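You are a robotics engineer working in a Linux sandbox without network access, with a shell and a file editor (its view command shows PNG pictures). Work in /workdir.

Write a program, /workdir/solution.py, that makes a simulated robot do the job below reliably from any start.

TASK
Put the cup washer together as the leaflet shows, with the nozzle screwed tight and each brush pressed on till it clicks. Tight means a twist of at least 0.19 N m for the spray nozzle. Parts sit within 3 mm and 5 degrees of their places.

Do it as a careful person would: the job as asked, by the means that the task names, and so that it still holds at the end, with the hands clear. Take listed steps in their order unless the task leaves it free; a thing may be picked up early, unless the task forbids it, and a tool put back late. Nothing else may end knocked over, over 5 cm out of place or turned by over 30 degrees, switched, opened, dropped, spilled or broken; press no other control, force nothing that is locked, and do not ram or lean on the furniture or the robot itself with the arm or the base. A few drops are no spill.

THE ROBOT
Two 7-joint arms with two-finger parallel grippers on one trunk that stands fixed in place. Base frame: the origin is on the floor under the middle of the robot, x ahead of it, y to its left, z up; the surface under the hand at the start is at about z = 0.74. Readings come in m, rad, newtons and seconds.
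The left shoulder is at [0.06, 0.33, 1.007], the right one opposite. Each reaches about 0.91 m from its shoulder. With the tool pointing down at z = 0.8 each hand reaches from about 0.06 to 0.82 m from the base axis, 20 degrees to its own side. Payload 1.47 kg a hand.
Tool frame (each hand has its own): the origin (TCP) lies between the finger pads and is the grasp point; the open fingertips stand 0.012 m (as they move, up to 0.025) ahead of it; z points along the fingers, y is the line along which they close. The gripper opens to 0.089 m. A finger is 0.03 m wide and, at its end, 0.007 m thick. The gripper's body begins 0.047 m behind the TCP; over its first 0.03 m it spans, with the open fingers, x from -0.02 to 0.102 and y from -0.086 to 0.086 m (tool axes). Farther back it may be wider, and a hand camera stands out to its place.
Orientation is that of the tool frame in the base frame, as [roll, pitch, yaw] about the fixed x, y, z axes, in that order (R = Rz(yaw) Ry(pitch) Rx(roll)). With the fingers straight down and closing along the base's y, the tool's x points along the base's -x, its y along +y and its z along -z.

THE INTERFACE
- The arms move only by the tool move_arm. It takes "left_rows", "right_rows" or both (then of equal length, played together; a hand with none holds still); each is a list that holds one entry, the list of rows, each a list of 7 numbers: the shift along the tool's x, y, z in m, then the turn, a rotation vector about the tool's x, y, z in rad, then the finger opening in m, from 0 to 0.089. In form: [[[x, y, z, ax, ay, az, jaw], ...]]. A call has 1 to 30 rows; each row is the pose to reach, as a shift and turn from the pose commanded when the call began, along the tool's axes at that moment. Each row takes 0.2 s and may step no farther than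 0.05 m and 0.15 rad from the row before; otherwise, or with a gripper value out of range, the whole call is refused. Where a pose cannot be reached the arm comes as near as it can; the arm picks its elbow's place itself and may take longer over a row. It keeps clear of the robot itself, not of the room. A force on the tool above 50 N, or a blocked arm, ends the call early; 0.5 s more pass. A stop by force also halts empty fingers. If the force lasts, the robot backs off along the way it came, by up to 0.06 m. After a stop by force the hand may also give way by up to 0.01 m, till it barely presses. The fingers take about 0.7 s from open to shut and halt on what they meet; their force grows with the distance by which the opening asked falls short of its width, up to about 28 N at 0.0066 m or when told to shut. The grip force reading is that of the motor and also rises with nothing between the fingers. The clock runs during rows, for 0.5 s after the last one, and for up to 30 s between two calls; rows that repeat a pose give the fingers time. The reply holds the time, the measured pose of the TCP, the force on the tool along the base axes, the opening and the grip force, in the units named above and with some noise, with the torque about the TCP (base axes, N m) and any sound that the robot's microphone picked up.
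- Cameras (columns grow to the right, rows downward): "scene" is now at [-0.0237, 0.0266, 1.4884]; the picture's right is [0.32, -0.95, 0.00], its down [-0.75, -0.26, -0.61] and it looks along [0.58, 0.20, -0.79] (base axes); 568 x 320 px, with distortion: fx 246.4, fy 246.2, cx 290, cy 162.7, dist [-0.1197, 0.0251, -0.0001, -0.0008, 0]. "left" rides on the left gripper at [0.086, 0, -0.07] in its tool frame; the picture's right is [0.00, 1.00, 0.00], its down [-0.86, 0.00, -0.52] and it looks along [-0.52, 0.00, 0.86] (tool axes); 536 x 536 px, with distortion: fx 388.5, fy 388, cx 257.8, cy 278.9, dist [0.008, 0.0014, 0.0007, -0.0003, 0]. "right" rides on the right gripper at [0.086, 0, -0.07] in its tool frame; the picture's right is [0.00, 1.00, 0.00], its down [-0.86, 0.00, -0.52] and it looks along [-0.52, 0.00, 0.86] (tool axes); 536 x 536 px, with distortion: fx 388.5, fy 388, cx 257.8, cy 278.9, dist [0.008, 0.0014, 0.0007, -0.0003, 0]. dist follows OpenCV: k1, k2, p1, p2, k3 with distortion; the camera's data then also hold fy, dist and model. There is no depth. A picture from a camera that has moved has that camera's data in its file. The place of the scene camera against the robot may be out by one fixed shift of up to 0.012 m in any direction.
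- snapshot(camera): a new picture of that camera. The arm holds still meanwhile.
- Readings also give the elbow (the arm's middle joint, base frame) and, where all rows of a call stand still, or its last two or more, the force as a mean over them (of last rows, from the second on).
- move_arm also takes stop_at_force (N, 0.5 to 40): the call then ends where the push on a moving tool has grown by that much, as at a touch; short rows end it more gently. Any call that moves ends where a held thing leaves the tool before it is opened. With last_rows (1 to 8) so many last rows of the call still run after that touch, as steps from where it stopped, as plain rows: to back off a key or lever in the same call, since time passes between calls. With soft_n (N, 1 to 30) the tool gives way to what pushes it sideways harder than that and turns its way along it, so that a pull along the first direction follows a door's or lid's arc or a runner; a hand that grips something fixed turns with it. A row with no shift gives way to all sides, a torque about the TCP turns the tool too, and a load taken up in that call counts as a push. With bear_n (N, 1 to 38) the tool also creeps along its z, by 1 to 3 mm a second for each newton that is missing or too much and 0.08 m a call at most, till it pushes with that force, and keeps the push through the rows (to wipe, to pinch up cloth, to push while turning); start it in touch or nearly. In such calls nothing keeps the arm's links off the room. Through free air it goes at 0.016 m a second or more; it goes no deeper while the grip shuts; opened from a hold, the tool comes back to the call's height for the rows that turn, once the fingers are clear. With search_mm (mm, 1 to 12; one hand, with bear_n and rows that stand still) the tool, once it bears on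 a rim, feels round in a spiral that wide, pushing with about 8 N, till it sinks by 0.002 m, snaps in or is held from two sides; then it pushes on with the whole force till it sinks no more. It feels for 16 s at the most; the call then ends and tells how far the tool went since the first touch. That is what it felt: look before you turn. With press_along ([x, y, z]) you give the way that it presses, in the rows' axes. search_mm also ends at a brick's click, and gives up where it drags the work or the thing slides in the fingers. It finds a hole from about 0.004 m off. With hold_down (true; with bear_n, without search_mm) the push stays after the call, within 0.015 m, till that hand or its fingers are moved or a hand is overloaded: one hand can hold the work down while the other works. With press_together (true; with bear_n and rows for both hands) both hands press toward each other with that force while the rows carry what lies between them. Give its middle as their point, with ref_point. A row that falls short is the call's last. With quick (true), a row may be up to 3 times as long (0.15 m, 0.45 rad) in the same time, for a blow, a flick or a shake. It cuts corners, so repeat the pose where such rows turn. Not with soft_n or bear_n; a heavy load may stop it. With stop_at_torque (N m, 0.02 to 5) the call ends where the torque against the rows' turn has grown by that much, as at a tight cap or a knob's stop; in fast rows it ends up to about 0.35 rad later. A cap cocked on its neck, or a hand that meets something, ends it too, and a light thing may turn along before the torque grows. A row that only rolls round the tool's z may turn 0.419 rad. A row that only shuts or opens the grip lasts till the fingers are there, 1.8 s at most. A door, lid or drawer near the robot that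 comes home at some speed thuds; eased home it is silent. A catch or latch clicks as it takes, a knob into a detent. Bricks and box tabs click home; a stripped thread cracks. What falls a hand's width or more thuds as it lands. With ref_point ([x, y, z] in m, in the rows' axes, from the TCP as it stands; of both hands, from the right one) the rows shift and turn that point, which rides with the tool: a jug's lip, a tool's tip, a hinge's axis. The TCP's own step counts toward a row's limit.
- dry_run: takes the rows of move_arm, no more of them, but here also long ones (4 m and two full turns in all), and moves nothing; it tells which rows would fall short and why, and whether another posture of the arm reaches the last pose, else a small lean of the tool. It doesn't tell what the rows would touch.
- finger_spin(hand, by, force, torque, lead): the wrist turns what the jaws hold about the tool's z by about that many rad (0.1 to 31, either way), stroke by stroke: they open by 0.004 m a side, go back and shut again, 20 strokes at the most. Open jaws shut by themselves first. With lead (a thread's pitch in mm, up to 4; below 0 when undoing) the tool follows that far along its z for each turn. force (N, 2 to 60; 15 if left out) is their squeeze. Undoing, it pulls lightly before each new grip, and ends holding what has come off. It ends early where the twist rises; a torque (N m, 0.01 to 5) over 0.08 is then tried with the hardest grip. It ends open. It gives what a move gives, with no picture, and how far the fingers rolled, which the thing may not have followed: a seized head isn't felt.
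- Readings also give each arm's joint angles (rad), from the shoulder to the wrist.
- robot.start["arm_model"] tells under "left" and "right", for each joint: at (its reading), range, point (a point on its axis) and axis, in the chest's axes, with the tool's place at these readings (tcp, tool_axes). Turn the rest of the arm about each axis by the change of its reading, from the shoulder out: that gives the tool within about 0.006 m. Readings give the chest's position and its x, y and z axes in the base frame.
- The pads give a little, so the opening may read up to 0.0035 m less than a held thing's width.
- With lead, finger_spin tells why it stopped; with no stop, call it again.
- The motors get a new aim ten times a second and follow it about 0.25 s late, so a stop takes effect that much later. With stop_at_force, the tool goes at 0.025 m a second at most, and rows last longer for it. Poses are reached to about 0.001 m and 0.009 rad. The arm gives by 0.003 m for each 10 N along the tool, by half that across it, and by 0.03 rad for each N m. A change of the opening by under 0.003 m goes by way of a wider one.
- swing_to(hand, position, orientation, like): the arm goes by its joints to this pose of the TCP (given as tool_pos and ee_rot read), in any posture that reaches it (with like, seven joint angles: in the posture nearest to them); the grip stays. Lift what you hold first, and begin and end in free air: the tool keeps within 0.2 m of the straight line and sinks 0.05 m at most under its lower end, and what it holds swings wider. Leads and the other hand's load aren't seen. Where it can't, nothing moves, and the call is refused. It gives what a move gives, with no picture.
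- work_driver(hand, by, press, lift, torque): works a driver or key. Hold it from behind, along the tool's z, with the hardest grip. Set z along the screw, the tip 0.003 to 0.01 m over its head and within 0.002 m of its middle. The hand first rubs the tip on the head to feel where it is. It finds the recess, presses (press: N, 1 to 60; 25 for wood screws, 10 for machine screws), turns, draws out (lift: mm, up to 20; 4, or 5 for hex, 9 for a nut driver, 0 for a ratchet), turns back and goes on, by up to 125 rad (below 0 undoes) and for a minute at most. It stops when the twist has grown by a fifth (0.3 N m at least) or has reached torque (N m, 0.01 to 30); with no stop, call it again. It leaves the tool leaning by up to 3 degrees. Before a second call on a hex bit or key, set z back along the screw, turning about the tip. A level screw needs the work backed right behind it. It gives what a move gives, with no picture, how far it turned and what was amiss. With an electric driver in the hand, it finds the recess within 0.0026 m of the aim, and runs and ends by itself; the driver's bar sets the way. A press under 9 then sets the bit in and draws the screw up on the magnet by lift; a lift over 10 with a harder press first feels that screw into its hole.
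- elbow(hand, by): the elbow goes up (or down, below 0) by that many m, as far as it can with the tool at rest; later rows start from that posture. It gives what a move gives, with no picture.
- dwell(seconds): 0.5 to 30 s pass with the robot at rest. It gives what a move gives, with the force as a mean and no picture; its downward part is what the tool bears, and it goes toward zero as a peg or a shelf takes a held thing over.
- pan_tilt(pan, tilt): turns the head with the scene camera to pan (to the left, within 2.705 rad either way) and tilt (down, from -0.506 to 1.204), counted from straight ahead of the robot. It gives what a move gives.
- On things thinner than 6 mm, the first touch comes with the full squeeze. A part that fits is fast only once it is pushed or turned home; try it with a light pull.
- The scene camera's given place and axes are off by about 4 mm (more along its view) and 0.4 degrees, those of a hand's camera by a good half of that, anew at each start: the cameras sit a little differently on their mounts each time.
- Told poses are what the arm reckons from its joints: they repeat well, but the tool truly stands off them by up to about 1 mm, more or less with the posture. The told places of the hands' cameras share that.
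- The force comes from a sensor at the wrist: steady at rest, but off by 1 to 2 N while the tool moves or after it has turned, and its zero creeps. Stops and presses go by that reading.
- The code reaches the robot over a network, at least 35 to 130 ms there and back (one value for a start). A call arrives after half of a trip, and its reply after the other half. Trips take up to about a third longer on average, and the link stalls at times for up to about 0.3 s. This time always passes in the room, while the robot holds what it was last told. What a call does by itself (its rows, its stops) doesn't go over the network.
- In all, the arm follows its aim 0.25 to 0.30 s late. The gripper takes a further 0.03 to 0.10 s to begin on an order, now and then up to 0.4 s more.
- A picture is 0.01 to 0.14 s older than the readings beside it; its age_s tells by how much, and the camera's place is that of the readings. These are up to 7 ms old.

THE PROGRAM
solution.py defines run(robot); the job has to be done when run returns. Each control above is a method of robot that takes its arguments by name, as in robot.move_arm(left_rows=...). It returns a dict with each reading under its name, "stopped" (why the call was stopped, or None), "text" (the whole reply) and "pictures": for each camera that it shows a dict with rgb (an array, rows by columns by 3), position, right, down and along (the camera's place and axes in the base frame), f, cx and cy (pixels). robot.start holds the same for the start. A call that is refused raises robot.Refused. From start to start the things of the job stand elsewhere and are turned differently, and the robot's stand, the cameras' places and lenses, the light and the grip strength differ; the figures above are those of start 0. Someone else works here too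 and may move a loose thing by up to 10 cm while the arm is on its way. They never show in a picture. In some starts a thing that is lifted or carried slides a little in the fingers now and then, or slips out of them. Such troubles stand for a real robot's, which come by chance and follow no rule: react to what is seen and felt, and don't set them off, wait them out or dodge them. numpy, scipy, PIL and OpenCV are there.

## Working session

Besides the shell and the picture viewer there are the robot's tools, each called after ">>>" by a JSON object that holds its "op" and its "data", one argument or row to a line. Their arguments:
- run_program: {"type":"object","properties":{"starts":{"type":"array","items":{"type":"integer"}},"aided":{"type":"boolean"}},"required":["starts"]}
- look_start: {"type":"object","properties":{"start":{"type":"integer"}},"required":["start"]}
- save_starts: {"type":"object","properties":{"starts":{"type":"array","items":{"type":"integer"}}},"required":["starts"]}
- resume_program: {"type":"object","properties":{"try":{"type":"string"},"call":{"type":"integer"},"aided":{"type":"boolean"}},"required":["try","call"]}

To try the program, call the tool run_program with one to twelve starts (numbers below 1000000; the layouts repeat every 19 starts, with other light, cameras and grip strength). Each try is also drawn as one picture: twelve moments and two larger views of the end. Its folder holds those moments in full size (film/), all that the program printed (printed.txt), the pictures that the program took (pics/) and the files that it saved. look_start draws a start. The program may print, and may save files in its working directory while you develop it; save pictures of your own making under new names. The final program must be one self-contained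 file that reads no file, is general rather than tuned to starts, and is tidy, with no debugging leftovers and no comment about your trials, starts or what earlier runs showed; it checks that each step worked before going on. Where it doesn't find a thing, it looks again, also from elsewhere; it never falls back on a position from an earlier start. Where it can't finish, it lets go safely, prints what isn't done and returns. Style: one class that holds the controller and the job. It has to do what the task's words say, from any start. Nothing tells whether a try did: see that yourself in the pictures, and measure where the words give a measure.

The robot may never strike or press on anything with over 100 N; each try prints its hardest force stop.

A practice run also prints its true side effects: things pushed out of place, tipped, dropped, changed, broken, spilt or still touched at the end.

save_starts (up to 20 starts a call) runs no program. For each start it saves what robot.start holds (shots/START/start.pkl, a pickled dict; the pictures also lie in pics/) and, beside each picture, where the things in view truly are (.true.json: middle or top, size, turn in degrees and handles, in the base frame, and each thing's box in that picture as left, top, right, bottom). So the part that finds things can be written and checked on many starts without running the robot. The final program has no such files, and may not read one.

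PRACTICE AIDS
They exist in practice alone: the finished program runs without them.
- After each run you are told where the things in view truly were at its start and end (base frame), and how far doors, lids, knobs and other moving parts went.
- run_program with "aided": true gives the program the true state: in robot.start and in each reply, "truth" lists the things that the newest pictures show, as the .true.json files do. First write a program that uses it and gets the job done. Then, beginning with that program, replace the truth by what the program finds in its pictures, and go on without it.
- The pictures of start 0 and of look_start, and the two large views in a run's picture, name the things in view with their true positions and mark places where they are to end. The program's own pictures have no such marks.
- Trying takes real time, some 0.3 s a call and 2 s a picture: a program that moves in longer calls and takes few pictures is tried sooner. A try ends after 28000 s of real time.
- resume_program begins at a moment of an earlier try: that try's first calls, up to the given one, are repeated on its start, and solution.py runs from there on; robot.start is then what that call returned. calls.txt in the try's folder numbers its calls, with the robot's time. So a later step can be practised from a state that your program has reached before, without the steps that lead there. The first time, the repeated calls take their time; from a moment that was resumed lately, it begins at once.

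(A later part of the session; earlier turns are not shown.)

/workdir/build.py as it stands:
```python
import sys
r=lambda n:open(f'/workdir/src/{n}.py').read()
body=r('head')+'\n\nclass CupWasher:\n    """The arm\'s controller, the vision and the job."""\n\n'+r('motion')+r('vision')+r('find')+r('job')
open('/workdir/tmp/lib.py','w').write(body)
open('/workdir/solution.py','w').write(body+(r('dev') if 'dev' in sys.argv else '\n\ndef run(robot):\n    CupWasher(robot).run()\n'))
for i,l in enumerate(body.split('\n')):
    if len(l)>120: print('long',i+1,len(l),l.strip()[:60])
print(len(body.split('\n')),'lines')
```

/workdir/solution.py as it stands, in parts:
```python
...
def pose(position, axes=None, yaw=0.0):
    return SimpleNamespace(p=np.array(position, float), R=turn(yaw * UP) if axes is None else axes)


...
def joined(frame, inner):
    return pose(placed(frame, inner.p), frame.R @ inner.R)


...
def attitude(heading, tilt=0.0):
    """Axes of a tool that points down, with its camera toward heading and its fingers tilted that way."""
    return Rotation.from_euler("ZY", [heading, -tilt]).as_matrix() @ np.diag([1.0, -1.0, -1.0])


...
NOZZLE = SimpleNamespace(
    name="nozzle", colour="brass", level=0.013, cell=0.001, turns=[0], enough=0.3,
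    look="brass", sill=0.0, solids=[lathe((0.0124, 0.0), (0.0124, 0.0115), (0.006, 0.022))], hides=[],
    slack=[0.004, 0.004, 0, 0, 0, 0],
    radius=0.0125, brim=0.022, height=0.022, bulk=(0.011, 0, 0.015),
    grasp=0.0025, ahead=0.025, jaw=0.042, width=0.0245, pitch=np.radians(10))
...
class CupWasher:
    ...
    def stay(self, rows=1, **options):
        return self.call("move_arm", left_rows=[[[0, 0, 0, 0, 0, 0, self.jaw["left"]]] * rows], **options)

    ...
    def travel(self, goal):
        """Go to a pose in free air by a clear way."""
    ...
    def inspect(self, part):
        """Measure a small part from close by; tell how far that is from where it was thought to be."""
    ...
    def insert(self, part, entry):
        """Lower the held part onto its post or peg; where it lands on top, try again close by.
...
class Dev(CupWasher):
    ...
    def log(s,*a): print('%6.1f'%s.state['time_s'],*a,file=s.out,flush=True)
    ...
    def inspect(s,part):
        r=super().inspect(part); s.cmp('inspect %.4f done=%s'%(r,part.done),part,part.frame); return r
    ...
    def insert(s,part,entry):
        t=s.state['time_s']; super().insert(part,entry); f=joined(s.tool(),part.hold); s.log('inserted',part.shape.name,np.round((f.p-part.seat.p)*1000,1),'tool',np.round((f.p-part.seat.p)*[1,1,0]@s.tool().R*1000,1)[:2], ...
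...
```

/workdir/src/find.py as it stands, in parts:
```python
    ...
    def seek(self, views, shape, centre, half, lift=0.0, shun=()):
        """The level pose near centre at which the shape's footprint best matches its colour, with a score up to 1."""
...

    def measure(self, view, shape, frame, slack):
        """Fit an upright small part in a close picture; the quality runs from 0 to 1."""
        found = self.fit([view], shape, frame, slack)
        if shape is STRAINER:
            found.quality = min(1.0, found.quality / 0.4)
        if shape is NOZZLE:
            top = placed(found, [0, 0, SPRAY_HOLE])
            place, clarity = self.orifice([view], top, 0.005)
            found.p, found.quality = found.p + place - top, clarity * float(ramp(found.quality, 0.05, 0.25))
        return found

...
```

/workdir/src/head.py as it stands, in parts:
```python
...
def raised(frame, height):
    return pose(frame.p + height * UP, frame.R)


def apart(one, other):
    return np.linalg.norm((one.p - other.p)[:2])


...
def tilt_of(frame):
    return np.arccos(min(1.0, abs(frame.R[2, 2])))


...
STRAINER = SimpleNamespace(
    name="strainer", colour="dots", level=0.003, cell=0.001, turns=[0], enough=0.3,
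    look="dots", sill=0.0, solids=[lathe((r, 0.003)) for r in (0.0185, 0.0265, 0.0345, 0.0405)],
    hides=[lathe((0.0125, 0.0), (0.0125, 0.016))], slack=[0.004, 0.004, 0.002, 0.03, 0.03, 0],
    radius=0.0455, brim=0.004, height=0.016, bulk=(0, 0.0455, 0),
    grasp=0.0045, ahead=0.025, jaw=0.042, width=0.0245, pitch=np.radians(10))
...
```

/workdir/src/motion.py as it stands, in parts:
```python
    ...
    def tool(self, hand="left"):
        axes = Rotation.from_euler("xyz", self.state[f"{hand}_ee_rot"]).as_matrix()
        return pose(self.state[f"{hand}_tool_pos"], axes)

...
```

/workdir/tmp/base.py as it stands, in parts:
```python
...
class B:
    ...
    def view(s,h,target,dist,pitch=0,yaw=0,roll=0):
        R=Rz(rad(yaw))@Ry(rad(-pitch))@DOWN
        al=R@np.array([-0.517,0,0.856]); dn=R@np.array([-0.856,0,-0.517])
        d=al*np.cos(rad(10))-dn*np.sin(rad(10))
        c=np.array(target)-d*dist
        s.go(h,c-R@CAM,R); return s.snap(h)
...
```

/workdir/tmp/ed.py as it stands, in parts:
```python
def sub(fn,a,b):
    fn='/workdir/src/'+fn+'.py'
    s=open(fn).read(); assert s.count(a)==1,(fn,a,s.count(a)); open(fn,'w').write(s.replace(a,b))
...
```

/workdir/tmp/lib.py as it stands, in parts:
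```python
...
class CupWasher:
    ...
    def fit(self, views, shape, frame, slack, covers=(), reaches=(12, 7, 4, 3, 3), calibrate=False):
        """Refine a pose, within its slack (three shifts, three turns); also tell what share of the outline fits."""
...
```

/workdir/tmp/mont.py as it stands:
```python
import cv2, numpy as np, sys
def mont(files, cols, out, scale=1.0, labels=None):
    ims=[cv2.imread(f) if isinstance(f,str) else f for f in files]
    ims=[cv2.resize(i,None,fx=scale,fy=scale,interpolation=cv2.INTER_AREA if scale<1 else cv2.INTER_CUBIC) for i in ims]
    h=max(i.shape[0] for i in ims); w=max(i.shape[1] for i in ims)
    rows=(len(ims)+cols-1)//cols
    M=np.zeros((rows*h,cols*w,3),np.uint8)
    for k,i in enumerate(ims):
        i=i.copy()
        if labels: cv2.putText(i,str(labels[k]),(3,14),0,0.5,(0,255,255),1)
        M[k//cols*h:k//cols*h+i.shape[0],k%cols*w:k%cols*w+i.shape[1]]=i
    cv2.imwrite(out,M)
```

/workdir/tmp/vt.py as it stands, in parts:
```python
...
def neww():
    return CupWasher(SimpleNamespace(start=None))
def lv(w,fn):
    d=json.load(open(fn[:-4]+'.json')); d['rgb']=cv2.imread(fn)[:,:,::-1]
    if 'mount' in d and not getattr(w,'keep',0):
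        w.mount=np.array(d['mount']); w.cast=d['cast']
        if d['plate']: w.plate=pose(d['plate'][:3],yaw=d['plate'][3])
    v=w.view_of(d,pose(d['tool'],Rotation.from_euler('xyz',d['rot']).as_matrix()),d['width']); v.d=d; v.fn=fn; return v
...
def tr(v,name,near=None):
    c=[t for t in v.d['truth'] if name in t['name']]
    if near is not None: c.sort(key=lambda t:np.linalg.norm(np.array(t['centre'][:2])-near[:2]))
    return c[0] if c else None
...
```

View /workdir/tmp/a.png

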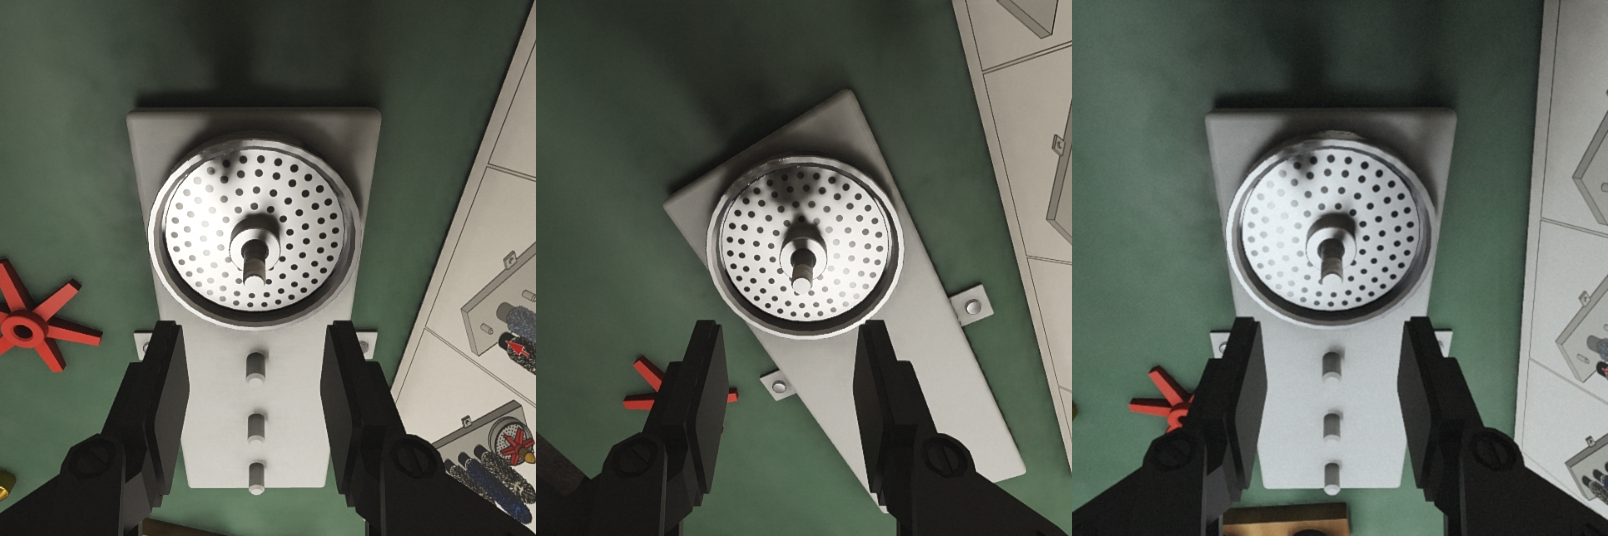

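```bash
cd /workdir && cat > tmp/t30.py <<'E'
from vt import *
w=neww()
import collections
res=collections.defaultdict(list)
for r in sorted(glob.glob('/workdir/runs/01[348]_*')):
    for f in sorted(glob.glob(r+'/d*_strainer_inspect.png')):
        v=lv(w,f); t=tr(v,'strainer')
        if not t or np.linalg.norm(np.array(t['centre'][:2])-w.plate.p[:2])>0.01: continue
        seat=raised(w.plate,0.02)
        s=w.seek([v],STRAINER,seat.p,0.08,0.02)
        out=[]
        for re in [(12,7,4,3,3),(7,5,4,3,3),(5,4,3,3),(3,3,3)]:
            g=w.fit([v],STRAINER,s,np.array(STRAINER.slack)*[1,1,0.3,1,1,1],reaches=re)
            out.append('%.1f t%.1f q%.2f'%(1000*np.linalg.norm(g.p-seat.p),np.degrees(tilt_of(g)),g.quality/0.4))
        print(f[14:],'z%.3f'%v.tool.p[2],'seek %.1f %.2f'%(1000*apart(s,seat),s.score),' | '.join(out))
E
cd tmp && python t30.py
```

```text
013_start0/d014_strainer_inspect.png z0.851 seek 0.0 0.92 0.4 t0.1 q1.00 | 0.4 t0.1 q1.00 | 0.4 t0.1 q1.00 | 0.4 t0.1 q1.00
013_start10/d014_strainer_inspect.png z0.850 seek 0.0 0.88 0.5 t0.1 q1.08 | 0.5 t0.1 q1.08 | 0.5 t0.1 q1.08 | 0.5 t0.2 q1.08
014_start1/d014_strainer_inspect.png z0.870 seek 1.0 0.86 0.9 t0.2 q0.99 | 0.9 t0.2 q0.99 | 0.9 t0.2 q0.99 | 0.9 t0.2 q0.99
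014_start11/d015_strainer_inspect.png z0.854 seek 0.0 0.84 0.5 t0.2 q0.89 | 0.5 t0.2 q0.89 | 0.5 t0.2 q0.89 | 0.5 t0.2 q0.89
014_start12/d014_strainer_inspect.png z0.850 seek 0.0 0.85 0.5 t0.2 q0.85 | 0.5 t0.2 q0.85 | 0.5 t0.2 q0.85 | 0.5 t0.2 q0.86
014_start13/d014_strainer_inspect.png z0.850 seek 0.0 0.88 0.1 t0.3 q0.98 | 0.1 t0.3 q0.98 | 0.1 t0.3 q0.98 | 0.1 t0.3 q0.99
014_start2/d014_strainer_inspect.png z0.850 seek 0.0 0.79 2.2 t9.0 q0.66 | 0.5 t0.2 q0.72 | 0.5 t0.2 q0.71 | 0.5 t0.2 q0.73
014_start2/d015_strainer_inspect.png z0.880 seek 0.0 0.70 0.8 t0.6 q0.84 | 0.9 t0.6 q0.83 | 0.8 t0.6 q0.84 | 0.9 t0.6 q0.84
014_start3/d014_strainer_inspect.png z0.849 seek 0.0 0.92 0.1 t0.1 q1.06 | 0.1 t0.1 q1.06 | 0.1 t0.1 q1.06 | 0.1 t0.1 q1.06
014_start4/d014_strainer_inspect.png z0.849 seek 0.0 0.79 2.2 t9.1 q0.65 | 0.4 t0.2 q0.73 | 0.4 t0.2 q0.73 | 0.4 t0.2 q0.72
014_start4/d015_strainer_inspect.png z0.880 seek 1.0 0.80 0.9 t0.2 q0.79 | 0.9 t0.2 q0.79 | 0.9 t0.2 q0.79 | 0.9 t0.2 q0.79
014_start5/d014_strainer_inspect.png z0.850 seek 0.0 0.92 0.3 t0.3 q1.08 | 0.3 t0.3 q1.08 | 0.3 t0.3 q1.08 | 0.3 t0.3 q1.08
014_start6/d014_strainer_inspect.png z0.851 seek 0.0 0.81 2.2 t9.5 q0.67 | 0.4 t0.1 q0.75 | 0.4 t0.1 q0.75 | 0.4 t0.1 q0.75
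014_start6/d015_strainer_inspect.png z0.880 seek 0.0 0.78 0.4 t0.3 q0.86 | 0.4 t0.3 q0.86 | 0.4 t0.3 q0.86 | 0.4 t0.3 q0.86
014_start7/d014_strainer_inspect.png z0.851 seek 1.0 0.76 2.4 t9.5 q0.66 | 0.6 t0.1 q0.77 | 0.6 t0.1 q0.77 | 0.7 t0.1 q0.77
014_start7/d015_strainer_inspect.png z0.880 seek 1.0 0.78 0.7 t0.1 q0.86 | 0.7 t0.1 q0.86 | 0.7 t0.1 q0.86 | 0.7 t0.1 q0.86
014_start8/d014_strainer_inspect.png z0.850 seek 0.0 0.86 0.5 t0.1 q0.98 | 0.5 t0.1 q0.98 | 0.5 t0.1 q0.97 | 0.5 t0.1 q0.97
014_start9/d014_strainer_inspect.png z0.850 seek 0.0 0.75 0.7 t0.2 q0.87 | 0.7 t0.2 q0.86 | 0.7 t0.2 q0.87 | 0.7 t0.3 q0.87
018_start0/d014_strainer_inspect.png z0.870 seek 1.0 0.85 0.9 t0.1 q1.00 | 0.9 t0.1 q1.00 | 0.9 t0.1 q1.01 | 0.9 t0.1 q1.01
018_start12/d018_strainer_inspect.png z0.870 seek 0.0 0.78 0.6 t0.3 q0.94 | 0.6 t0.3 q0.94 | 0.6 t0.3 q0.93 | 0.6 t0.3 q0.94
018_start15/d014_strainer_inspect.png z0.870 seek 0.0 0.86 0.5 t0.1 q0.99 | 0.5 t0.1 q0.99 | 0.5 t0.1 q0.99 | 0.5 t0.1 q0.99
018_start3/d014_strainer_inspect.png z0.870 seek 0.0 0.73 0.4 t0.5 q0.74 | 0.4 t0.5 q0.75 | 0.4 t0.5 q0.75 | 0.4 t0.5 q0.74
018_start6/d016_strainer_inspect.png z0.870 seek 0.0 0.77 2.3 t10.3 q0.60 | 0.3 t0.3 q0.65 | 0.3 t0.3 q0.65 | 0.3 t0.3 q0.64
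018_start6/d017_strainer_inspect.png z0.881 seek 0.0 0.71 0.3 t0.5 q0.60 | 0.2 t0.2 q0.63 | 0.2 t0.2 q0.63 | 0.2 t0.2 q0.63
018_start9/d014_strainer_inspect.png z0.870 seek 0.0 0.71 1.8 t7.1 q0.55 | 0.6 t0.3 q0.77 | 0.6 t0.3 q0.77 | 0.6 t0.3 q0.77
018_start9/d015_strainer_inspect.png z0.880 seek 0.0 0.74 0.5 t0.4 q0.80 | 0.5 t0.4 q0.80 | 0.5 t0.4 q0.80 | 0.5 t0.4 q0.80
```

```bash
cd /workdir && python - <<'E'
import sys; sys.path.insert(0,'tmp')
from ed import *
import inspect; print(inspect.getsource(sub))
sub('src/vision.py' if 'def measure' in open('src/vision.py').read() else 'src/find.py',
"""        found = self.fit([view], shape, frame, slack)
        if shape is STRAINER:""",
"""        reach = 0.003 * view.focal[0] / np.linalg.norm(frame.p - view.place) if shape is STRAINER else 12
        found = self.fit([view], shape, frame, slack, reaches=(reach, 6, 4, 3, 3))
        if shape is STRAINER:""")
E
cat > tmp/exp4.py <<'E'


class Exp(Dev):
    dropped=False
    def line_up(s,part,entry):
        if part.shape is NOZZLE and not s.dropped:
            s.dropped=True
            rng=np.random.default_rng(int(abs(s.plate.p[0])*1e7)%100000)
            spots={'table':(-0.11,-0.06),'deck':(-0.01,-0.115),'basin':(-0.03,-0.012),'basin2':(0.01,-0.03),'left':(-0.08,0.07),'right':(-0.1,-0.18),'rim':(-0.052,0.0)}
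            name=list(spots)[rng.integers(len(spots))]; x,y=spots[name]
            tilt=np.radians(rng.choice([35,45,55])); hd=np.radians(rng.choice([70,90,-90,-60]))
            tool=pose([0,0,0],attitude(hd,tilt)); tool.p=s.plate.p+[x,y,0.088]-joined(tool,part.hold).p
            try: s.travel(tool)
            except RuntimeError as e:
                if not s.load: raise
            print('DROP',name,np.degrees([tilt,hd])); s.log('DROP',name)
            s.jaw['left']=0.04
            s.robot.move_arm(left_rows=[[[0,0,0,0,0,0,0.04]]*4])
            s.robot.move_arm(left_rows=[[[0,0,0,0,0,0,0.0]]])
            s.jaw['left']=0.0; s.stay()
        return super().line_up(part,entry)
    def press_on(s,part): pass


def run(robot):
    d=Exp(robot); d.run(); print('elbow %.3f t %.0f pics %d'%(d.elb,d.state['time_s'],d.k),[n for n in d.notes if 'peck star' not in n][:14])
E
python build.py dev && cat tmp/exp4.py >> solution.py
```

```text
def sub(fn,a,b):
    fn='/workdir/src/'+fn+'.py'
    s=open(fn).read(); assert s.count(a)==1,(fn,a,s.count(a)); open(fn,'w').write(s.replace(a,b))

1214 linesTraceback (most recent call last):
  File "<stdin>", line 4, in <module>
  File "/workdir/tmp/ed.py", line 3, in sub
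    s=open(fn).read(); assert s.count(a)==1,(fn,a,s.count(a)); open(fn,'w').write(s.replace(a,b))
      ~~~~^^^^
FileNotFoundError: [Errno 2] No such file or directory: '/workdir/src/src/find.py.py'
```

>>> {"op": "run_program", "data": {
  "starts": [1,2,4,5,7,8,10,11],
  "aided": true
}}

```text
start 1: the program ran to its end; ended at 616 s after 307 calls; force stops 0; side effects: none; picture: runs/019_start1/film.png
truly, at the start (base frame, m): round strainer middle [0.32, 0.387, 0.748], turned -104.0 degrees; rinser star middle [0.362, 0.165, 0.748], turned 48.0 degrees; spray nozzle middle [0.435, 0.387, 0.751], turned 95.0 degrees; short brush middle [0.433, 0.014, 0.818], turned 57.0 degrees; tall brush middle [0.581, -0.082, 0.836], turned 57.0 degrees; short brush middle [0.507, -0.034, 0.818], turned 57.0 degrees; brush rest middle [0.507, -0.034, 0.755], turned -123.0 degrees; red line plug middle [0.55, -0.233, 0.748], turned -18.0 degrees; blue line plug middle [0.604, -0.233, 0.748], turned -18.0 degrees; cup washer leaflet middle [0.801, 0.247, 0.873], turned -90.0 degrees; yellow line plug middle [0.658, -0.233, 0.748], turned -18.0 degrees
truly, at the end (base frame, m): round strainer middle [0.525, 0.303, 0.768], turned -108.0 degrees; rinser star middle [0.526, 0.303, 0.784], turned -30.0 degrees; spray nozzle middle [0.525, 0.303, 0.803], turned 54.0 degrees; short brush middle [0.433, 0.014, 0.818], turned 57.0 degrees; tall brush middle [0.581, -0.082, 0.836], turned 57.0 degrees; short brush middle [0.507, -0.034, 0.818], turned 57.0 degrees; red line plug middle [0.55, -0.233, 0.748], turned -18.0 degrees; brush rest middle [0.507, -0.034, 0.755], turned -123.0 degrees
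Setback: the strainer is not seated on the post.
DROP basin2 [ 35. -60.]
Setback: the nozzle slipped out of the fingers.
Setback: the nozzle slipped out of the fingers.
Setback: the nozzle slipped out of the fingers.
The cup washer is put together.
elbow 0.138 t 616 pics 71 ['T34', 'T25', 'T0', 'T0', 'T0', 'peck nozzle', 'peck nozzle', 'peck nozzle']

start 2: the program ran to its end; ended at 606 s after 310 calls; force stops 0; side effects: none; picture: runs/019_start2/film.png
truly, at the start (base frame, m): round strainer middle [0.401, 0.47, 0.748], turned 135.0 degrees; rinser star middle [0.385, 0.245, 0.748], turned 115.0 degrees; spray nozzle middle [0.526, -0.019, 0.751], turned 153.0 degrees; short brush middle [0.436, 0.124, 0.818], turned 78.0 degrees; tall brush middle [0.608, 0.086, 0.836], turned 78.0 degrees; short brush middle [0.522, 0.105, 0.818], turned 78.0 degrees; brush rest middle [0.522, 0.105, 0.755], turned -102.0 degrees; red line plug middle [0.6, -0.133, 0.748], turned -18.0 degrees
truly, at the end (base frame, m): round strainer middle [0.575, 0.404, 0.768], turned 127.0 degrees; rinser star middle [0.575, 0.404, 0.784], turned 150.0 degrees; spray nozzle middle [0.575, 0.403, 0.803], turned 89.0 degrees; short brush middle [0.436, 0.124, 0.818], turned 78.0 degrees; tall brush middle [0.608, 0.086, 0.836], turned 78.0 degrees; short brush middle [0.522, 0.105, 0.818], turned 78.0 degrees; brush rest middle [0.522, 0.105, 0.755], turned -102.0 degrees
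Setback: the strainer is not seated on the post.
DROP basin [ 55. -90.]
Setback: the nozzle slipped out of the fingers.
Setback: the star is not seated on the post.
The cup washer is put together.
elbow 0.163 t 606 pics 70 ['162 the left wrist leant on something, up to 100 N', '162 stopped in row 25 (left hand): the arm was blocked (hand on something ', '165 the left wrist leant on something, up to 11 N', '167 the left wrist leant on something, up to 11 N', '168 the left wrist leant on something, up to 25 N', '168 stopped in row 2 (left hand): the arm was blocked; the commanded pose ', 'T124', 'T123', 'T85', 'T0', 'T0']

start 4: the program ran to its end; ended at 493 s after 220 calls; force stops 0; side effects: none; picture: runs/019_start4/film.png
truly, at the start (base frame, m): round strainer middle [0.519, 0.304, 0.748], turned -73.0 degrees; rinser star middle [0.494, 0.147, 0.748], turned 5.0 degrees; spray nozzle middle [0.578, 0.116, 0.751], turned 20.0 degrees; short brush middle [0.477, -0.063, 0.818], turned 101.0 degrees; tall brush middle [0.649, -0.029, 0.836], turned 101.0 degrees; short brush middle [0.563, -0.046, 0.818], turned 101.0 degrees; brush rest middle [0.563, -0.046, 0.755], turned -79.0 degrees
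truly, at the end (base frame, m): round strainer middle [0.675, 0.303, 0.768], turned -73.0 degrees; rinser star middle [0.675, 0.304, 0.784], turned 30.0 degrees; spray nozzle middle [0.675, 0.303, 0.803], turned -54.0 degrees; short brush middle [0.477, -0.063, 0.818], turned 101.0 degrees; tall brush middle [0.649, -0.029, 0.836], turned 101.0 degrees; short brush middle [0.563, -0.046, 0.818], turned 101.0 degrees; cup washer leaflet middle [0.86, 0.211, 0.873], turned -94.0 degrees; brush rest middle [0.563, -0.046, 0.755], turned -79.0 degrees
Setback: the strainer is not seated on the post.
DROP basin2 [ 45. -90.]
Setback: the nozzle slipped out of the fingers.
The cup washer is put together.
elbow 0.134 t 493 pics 48 ['134 the left forearm leant on something, up to 32 N', '134 stopped in row 9 (left hand): the arm was blocked (forearm on somethin', 'T122', 'T84', 'T0']

start 5: the program ran to its end; ended at 520 s after 226 calls; force stops 0; side effects: none; picture: runs/019_start5/film.png
truly, at the start (base frame, m): round strainer middle [0.348, 0.4, 0.748], turned 38.0 degrees; rinser star middle [0.401, 0.263, 0.748], turned -6.0 degrees; spray nozzle middle [0.65, -0.12, 0.751], turned -45.0 degrees; short brush middle [0.471, 0.004, 0.818], turned 94.0 degrees; tall brush middle [0.646, 0.015, 0.836], turned 94.0 degrees; short brush middle [0.559, 0.009, 0.818], turned 94.0 degrees; brush rest middle [0.559, 0.009, 0.755], turned -86.0 degrees; red line plug middle [0.6, -0.233, 0.748], turned -18.0 degrees; cup washer leaflet middle [0.814, 0.191, 0.873], turned -94.0 degrees
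truly, at the end (base frame, m): round strainer middle [0.575, 0.303, 0.768], turned 35.0 degrees; rinser star middle [0.574, 0.304, 0.784], turned -31.0 degrees; spray nozzle middle [0.575, 0.303, 0.803], turned 27.0 degrees; short brush middle [0.47, 0.004, 0.818], turned 98.0 degrees; tall brush middle [0.646, 0.015, 0.836], turned 94.0 degrees; short brush middle [0.559, 0.009, 0.818], turned 94.0 degrees; brush rest middle [0.559, 0.009, 0.755], turned -86.0 degrees; cup washer leaflet middle [0.814, 0.191, 0.873], turned -94.0 degrees
DROP right [ 55. -60.]
Setback: the nozzle slipped out of the fingers.
Setback: the fingers did not close properly on the nozzle.
Setback: the nozzle slipped out of the fingers.
The cup washer is put together.
elbow 0.150 t 520 pics 50 ['T79', 'T126', 'T126', 'T0']

start 7: the program ran to its end; ended at 509 s after 237 calls; force stops 0; side effects: none; picture: runs/019_start7/film.png
truly, at the start (base frame, m): round strainer middle [0.459, 0.38, 0.748], turned 106.0 degrees; rinser star middle [0.501, 0.201, 0.748], turned 3.0 degrees; spray nozzle middle [0.408, 0.23, 0.751], turned 123.0 degrees; short brush middle [0.531, -0.01, 0.818], turned 110.0 degrees; tall brush middle [0.697, 0.049, 0.836], turned 110.0 degrees; short brush middle [0.614, 0.02, 0.818], turned 110.0 degrees; brush rest middle [0.614, 0.02, 0.755], turned -70.0 degrees; red line plug middle [0.65, -0.183, 0.748], turned -18.0 degrees
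truly, at the end (base frame, m): round strainer middle [0.625, 0.354, 0.768], turned 106.0 degrees; rinser star middle [0.625, 0.353, 0.784], turned 91.0 degrees; spray nozzle middle [0.625, 0.353, 0.803], turned -50.0 degrees; short brush middle [0.531, -0.01, 0.818], turned 110.0 degrees; tall brush middle [0.697, 0.049, 0.836], turned 110.0 degrees; short brush middle [0.614, 0.02, 0.818], turned 110.0 degrees; brush rest middle [0.614, 0.02, 0.755], turned -70.0 degrees
Setback: the strainer is not seated on the post.
DROP basin [45. 70.]
Setback: the nozzle slipped out of the fingers.
The cup washer is put together.
elbow 0.167 t 509 pics 53 ['T95', 'T85', 'T0']

start 8: the program ran to its end; ended at 868 s after 415 calls; force stops 0; side effects: none; picture: runs/019_start8/film.png
truly, at the start (base frame, m): round strainer middle [0.455, 0.487, 0.748], turned 27.0 degrees; rinser star middle [0.457, 0.296, 0.748], turned -96.0 degrees; spray nozzle middle [0.579, -0.057, 0.751], turned 40.0 degrees; short brush middle [0.483, 0.125, 0.818], turned 78.0 degrees; tall brush middle [0.655, 0.088, 0.836], turned 78.0 degrees; short brush middle [0.569, 0.106, 0.818], turned 78.0 degrees; brush rest middle [0.569, 0.106, 0.755], turned -102.0 degrees; red line plug middle [0.65, -0.133, 0.748], turned -18.0 degrees
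truly, at the end (base frame, m): round strainer middle [0.625, 0.404, 0.768], turned 27.0 degrees; rinser star middle [0.625, 0.403, 0.784], turned 30.0 degrees; spray nozzle middle [0.625, 0.403, 0.803], turned -6.0 degrees; short brush middle [0.483, 0.125, 0.818], turned 78.0 degrees; tall brush middle [0.655, 0.088, 0.836], turned 78.0 degrees; short brush middle [0.569, 0.106, 0.818], turned 78.0 degrees; brush rest middle [0.569, 0.106, 0.755], turned -102.0 degrees; cup washer leaflet middle [0.848, 0.35, 0.873], turned -87.0 degrees
Setback: the star slipped out of the fingers.
DROP basin2 [55. 90.]
Setback: the nozzle slipped out of the fingers.
Setback: the nozzle slipped out of the fingers.
Setback: the nozzle slipped out of the fingers.
Setback: the star is not seated on the post.
The cup washer is put together.
elbow 0.202 t 868 pics 85 ['T136', 'T130', 'T71', 'T101', 'T103', 'T105', 'T0', 'T0', 'peck nozzle', 'peck nozzle', 'peck nozzle', 'peck nozzle', 'peck nozzle', 'peck nozzle']

start 10: the program ran to its end; ended at 269 s after 143 calls; force stops 0; side effects: none; picture: runs/019_start10/film.png
truly, at the start (base frame, m): round strainer middle [0.474, 0.403, 0.748], turned -56.0 degrees; rinser star middle [0.443, 0.203, 0.748], turned -36.0 degrees; spray nozzle middle [0.689, 0.011, 0.751], turned 34.0 degrees; short brush middle [0.41, 0.011, 0.818], turned 90.0 degrees; tall brush middle [0.586, 0.011, 0.836], turned 90.0 degrees; short brush middle [0.498, 0.011, 0.818], turned 90.0 degrees; brush rest middle [0.498, 0.011, 0.755], turned -90.0 degrees; red line plug middle [0.65, -0.233, 0.748], turned -18.0 degrees; blue line plug middle [0.704, -0.233, 0.748], turned -18.0 degrees
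truly, at the end (base frame, m): round strainer middle [0.625, 0.303, 0.768], turned -56.0 degrees; rinser star middle [0.625, 0.304, 0.784], turned -30.0 degrees; spray nozzle middle [0.469, 0.293, 0.751], turned 44.0 degrees; short brush middle [0.41, 0.011, 0.818], turned 90.0 degrees; tall brush middle [0.586, 0.011, 0.836], turned 90.0 degrees; short brush middle [0.498, 0.011, 0.818], turned 90.0 degrees; brush rest middle [0.498, 0.011, 0.755], turned -90.0 degrees; cup washer leaflet middle [0.875, 0.221, 0.873], turned -95.0 degrees
d pose is now the measured one).
Setback: the arm fell short on its way (stopped in row 2 (left hand): the arm was blocked (forearm on something outside); the commanded pose is now the measured one).
Setback: the arm fell short on its way (stopped in row 3 (left hand): the arm was blocked (forearm on something outside); the commanded pose is now the measured one).
Setback: the arm fell short on its way (stopped in row 3 (left hand): the arm was blocked (forearm on something outside); the commanded pose is now the measured one).
Setback: the arm fell short on its way (stopped in row 3 (left hand): the arm was blocked (forearm on something outside); the commanded pose is now the measured one).
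Setback: the arm fell short on its way (stopped in row 2 (left hand): the arm was blocked (forearm on something outside); the commanded pose is now the measured one).
Setback: the arm fell short on its way (stopped in row 3 (left hand): the arm was blocked (forearm on something outside); the commanded pose is now the measured one).
Setback: the arm fell short on its way (stopped in row 2 (left hand): the arm was blocked (forearm on something outside); the commanded pose is now the measured one).
Setback: the arm fell short on its way (stopped in row 3 (left hand): the arm was blocked (forearm on something outside); the commanded pose is now the measured one).
Gave up: the arm fell short on its way (stopped in row 3 (left hand): the arm was blocked (forearm on something outside); the commanded pose is now the measured one). Not done: screw the nozzle tight; press the tall brush on; press the inner short brush on; press the outer short brush on.
elbow 0.131 t 269 pics 33 ['T135', 'T103', '244 the left forearm leant on something, up to 31 N', '244 stopped in row 4 (left hand): the arm was blocked (forearm on somethin', '246 the left forearm leant on something, up to 34 N', '246 stopped in row 2 (left hand): the arm was blocked (forearm on somethin', '249 the left forearm leant on something, up to 25 N', '249 stopped in row 3 (left hand): the arm was blocked (forearm on somethin', '251 the left forearm leant on something, up to 37 N', '251 stopped in row 3 (left hand): the arm was blocked (forearm on somethin', '253 the left forearm leant on something, up to 29 N', '253 stopped in row 3 (left hand): the arm was blocked (forearm on somethin', '255 the left forearm leant on something, up to 47 N', '255 stopped in row 2 (left hand): the arm was blocked (forearm on somethin']

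start 11: the program ran to its end; ended at 386 s after 169 calls; force stops 0; side effects: none; picture: runs/019_start11/film.png
truly, at the start (base frame, m): round strainer middle [0.515, 0.404, 0.748], turned -22.0 degrees; rinser star middle [0.485, 0.267, 0.748], turned 67.0 degrees; spray nozzle middle [0.657, 0.065, 0.751], turned 24.0 degrees; short brush middle [0.568, -0.032, 0.818], turned 95.0 degrees; tall brush middle [0.743, -0.016, 0.836], turned 95.0 degrees; short brush middle [0.655, -0.024, 0.818], turned 95.0 degrees; brush rest middle [0.655, -0.024, 0.755], turned -85.0 degrees
truly, at the end (base frame, m): round strainer middle [0.675, 0.353, 0.768], turned -21.0 degrees; rinser star middle [0.675, 0.353, 0.784], turned 91.0 degrees; spray nozzle middle [0.675, 0.353, 0.803], turned -52.0 degrees; short brush middle [0.568, -0.032, 0.818], turned 95.0 degrees; tall brush middle [0.743, -0.016, 0.836], turned 95.0 degrees; short brush middle [0.655, -0.024, 0.818], turned 95.0 degrees; cup washer leaflet middle [0.902, 0.28, 0.873], turned -92.0 degrees
DROP deck [45. 70.]
Setback: the nozzle slipped out of the fingers.
The cup washer is put together.
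elbow 0.197 t 386 pics 38 ['T0']
```

```bash
cd /workdir && python - <<'E'
import sys; sys.path.insert(0,'tmp')
from ed import *
sub('find',
"""        found = self.fit([view], shape, frame, slack)
        if shape is STRAINER:""",
"""        reach = 0.003 * view.focal[0] / np.linalg.norm(frame.p - view.place) if shape is STRAINER else 12
        found = self.fit([view], shape, frame, slack, reaches=(reach, 6, 4, 3, 3))
        if shape is STRAINER:""")
E
python build.py dev; awk '$1>225 && $1<250' runs/019_start10/log.txt | cut -c1-260; echo; awk '$1>150 && $1<172' runs/019_start2/log.txt | cut -c1-260; echo;  awk '$1>125 && $1<140' runs/019_start4/log.txt | cut -c1-260; ls runs/019_start10/film; cat tmp/kin.py
```

```text
1215 lines
 229.7    took [-0.0002 -0.0001  0.0005] w 0.025 g 28.2
 229.7    travel [0.478 0.312 0.803] top 0.805 hd 70
 237.0    push [-146.1   10.5  -44.1] [0.2, -0.2, 0.8]
 237.0    release nozzle [-0.1498  0.0002  0.0143] T88 tool hd 70 tilt 15 F [0.2, -0.2, 0.8] J [-0.192, 0.625, 0.581, 1.96, 2.295, -0.826, -0.969]
 241.2    travel [0.495 0.36  0.924] top 0.924 hd 70
 243.8   ! move_arm ['the left forearm leant on something, up to 31 N', 'stopped in row 4 (left hand): the arm was blocked (forearm on something outside); the commanded pose is now the measured one'] [0.4874 0.333  0.8916] w 0.0889 tq 0.0
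 243.8 SETBACK the arm fell short on its way (stopped in row 4 (left hand): the arm was blocked (forearm on something outside); the commanded pose is now the measured one)
 243.8    travel [0.496 0.36  0.924] top 0.924 hd 70
 246.2   ! move_arm ['the left forearm leant on something, up to 34 N', 'stopped in row 2 (left hand): the arm was blocked (forearm on something outside); the commanded pose is now the measured one'] [0.4896 0.3363 0.8993] w 0.0889 tq 0.01
 246.2 SETBACK the arm fell short on its way (stopped in row 2 (left hand): the arm was blocked (forearm on something outside); the commanded pose is now the measured one)
 246.2    travel [0.496 0.36  0.924] top 0.924 hd 70
 248.8   ! move_arm ['the left forearm leant on something, up to 25 N', 'stopped in row 3 (left hand): the arm was blocked (forearm on something outside); the commanded pose is now the measured one'] [0.4906 0.3308 0.9092] w 0.0889 tq 0.0
 248.8 SETBACK the arm fell short on its way (stopped in row 3 (left hand): the arm was blocked (forearm on something outside); the commanded pose is now the measured one)
 248.8    travel [0.496 0.36  0.924] top 0.924 hd 69

 156.0    took [-0.0002 -0.0002 -0.0001] w 0.0248 g 22.9
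 156.0    travel [0.546 0.415 0.843] top 0.947 hd -90
 161.8   ! move_arm ['the left wrist leant on something, up to 100 N', 'stopped in row 25 (left hand): the arm was blocked (hand on something outside); the commanded pose is now the measured one'] [0.5408 0.3607 0.85  ] w 0.0248 tq 0.06
 161.8 DROP basin
 165.4   ! move_arm ['the left wrist leant on something, up to 11 N'] [0.5396 0.3602 0.8495] w 0.0 tq 0.07
 165.4 SETBACK the nozzle slipped out of the fingers
 166.6   ! move_arm ['the left wrist leant on something, up to 11 N'] [0.5408 0.3604 0.8493] w 0.02 tq 0.1
 167.5   ! move_arm ['the left wrist leant on something, up to 25 N', 'stopped in row 2 (left hand): the arm was blocked; the commanded pose is now the measured one'] [0.5392 0.3599 0.8558] w 0.02 tq 0.09
 170.5    travel [0.543 0.28  0.937] top 0.937 hd -85

 130.8    took [-0.0001 -0.001   0.0003] w 0.0248 g 23.6
 130.8    travel [0.685 0.293 0.848] top 0.851 hd -90
 134.5   ! move_arm ['the left forearm leant on something, up to 32 N', 'stopped in row 9 (left hand): the arm was blocked (forearm on something outside); the commanded pose is now the measured one'] [0.6303 0.2015 0.8248] w 0.0248 tq 0.01
 134.5 DROP basin2
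 138.2 SETBACK the nozzle slipped out of the fingers
00_0s.png
01_19s.png
02_42s.png
03_60s.png
04_78s.png
05_95s.png
06_109s.png
07_133s.png
08_162s.png
09_194s.png
10_235s.png
11_269s.png
import numpy as np, pickle
from scipy.spatial.transform import Rotation as Rot
class Arm:
    def __init__(s,start,h):
        m=start['arm_model'][h]; s.at=np.array(m['at']); s.rng=np.array(m['range']); s.pt=np.array(m['point'])+start['chest position']
        s.ax=np.array(m['axis']); s.ax/=np.linalg.norm(s.ax,axis=1)[:,None]; s.tcp=np.array(m['tcp'])+start['chest position']; s.R=np.array(m['tool_axes']).T
    def fk(s,q):
        R=np.eye(3); t=np.zeros(3); P=[];A=[]
        for i in range(7):
            P.append(R@s.pt[i]+t); A.append(R@s.ax[i])
            Q=Rot.from_rotvec(s.ax[i]*(q[i]-s.at[i])).as_matrix()
            t=t+R@(s.pt[i]-Q@s.pt[i]); R=R@Q
        return R@s.tcp+t,R@s.R,np.array(P),np.array(A)
    def ik(s,p,R,q):
        q=q.copy()
        for it in range(80):
            x,Q,P,A=s.fk(q); e=np.r_[p-x,0.3*Rot.from_matrix(R@Q.T).as_rotvec()]
            if np.linalg.norm(e)<2e-4: break
            J=np.r_[np.cross(A,x-P).T,0.3*A.T]
            dq=J.T@np.linalg.solve(J@J.T+1e-4*np.eye(6),e); dq*=min(1,0.3/np.abs(dq).max())
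            q=q+dq; q[:6]=np.clip(q[:6],s.rng[:6,0],s.rng[:6,1])
        return q,np.linalg.norm(e)
```

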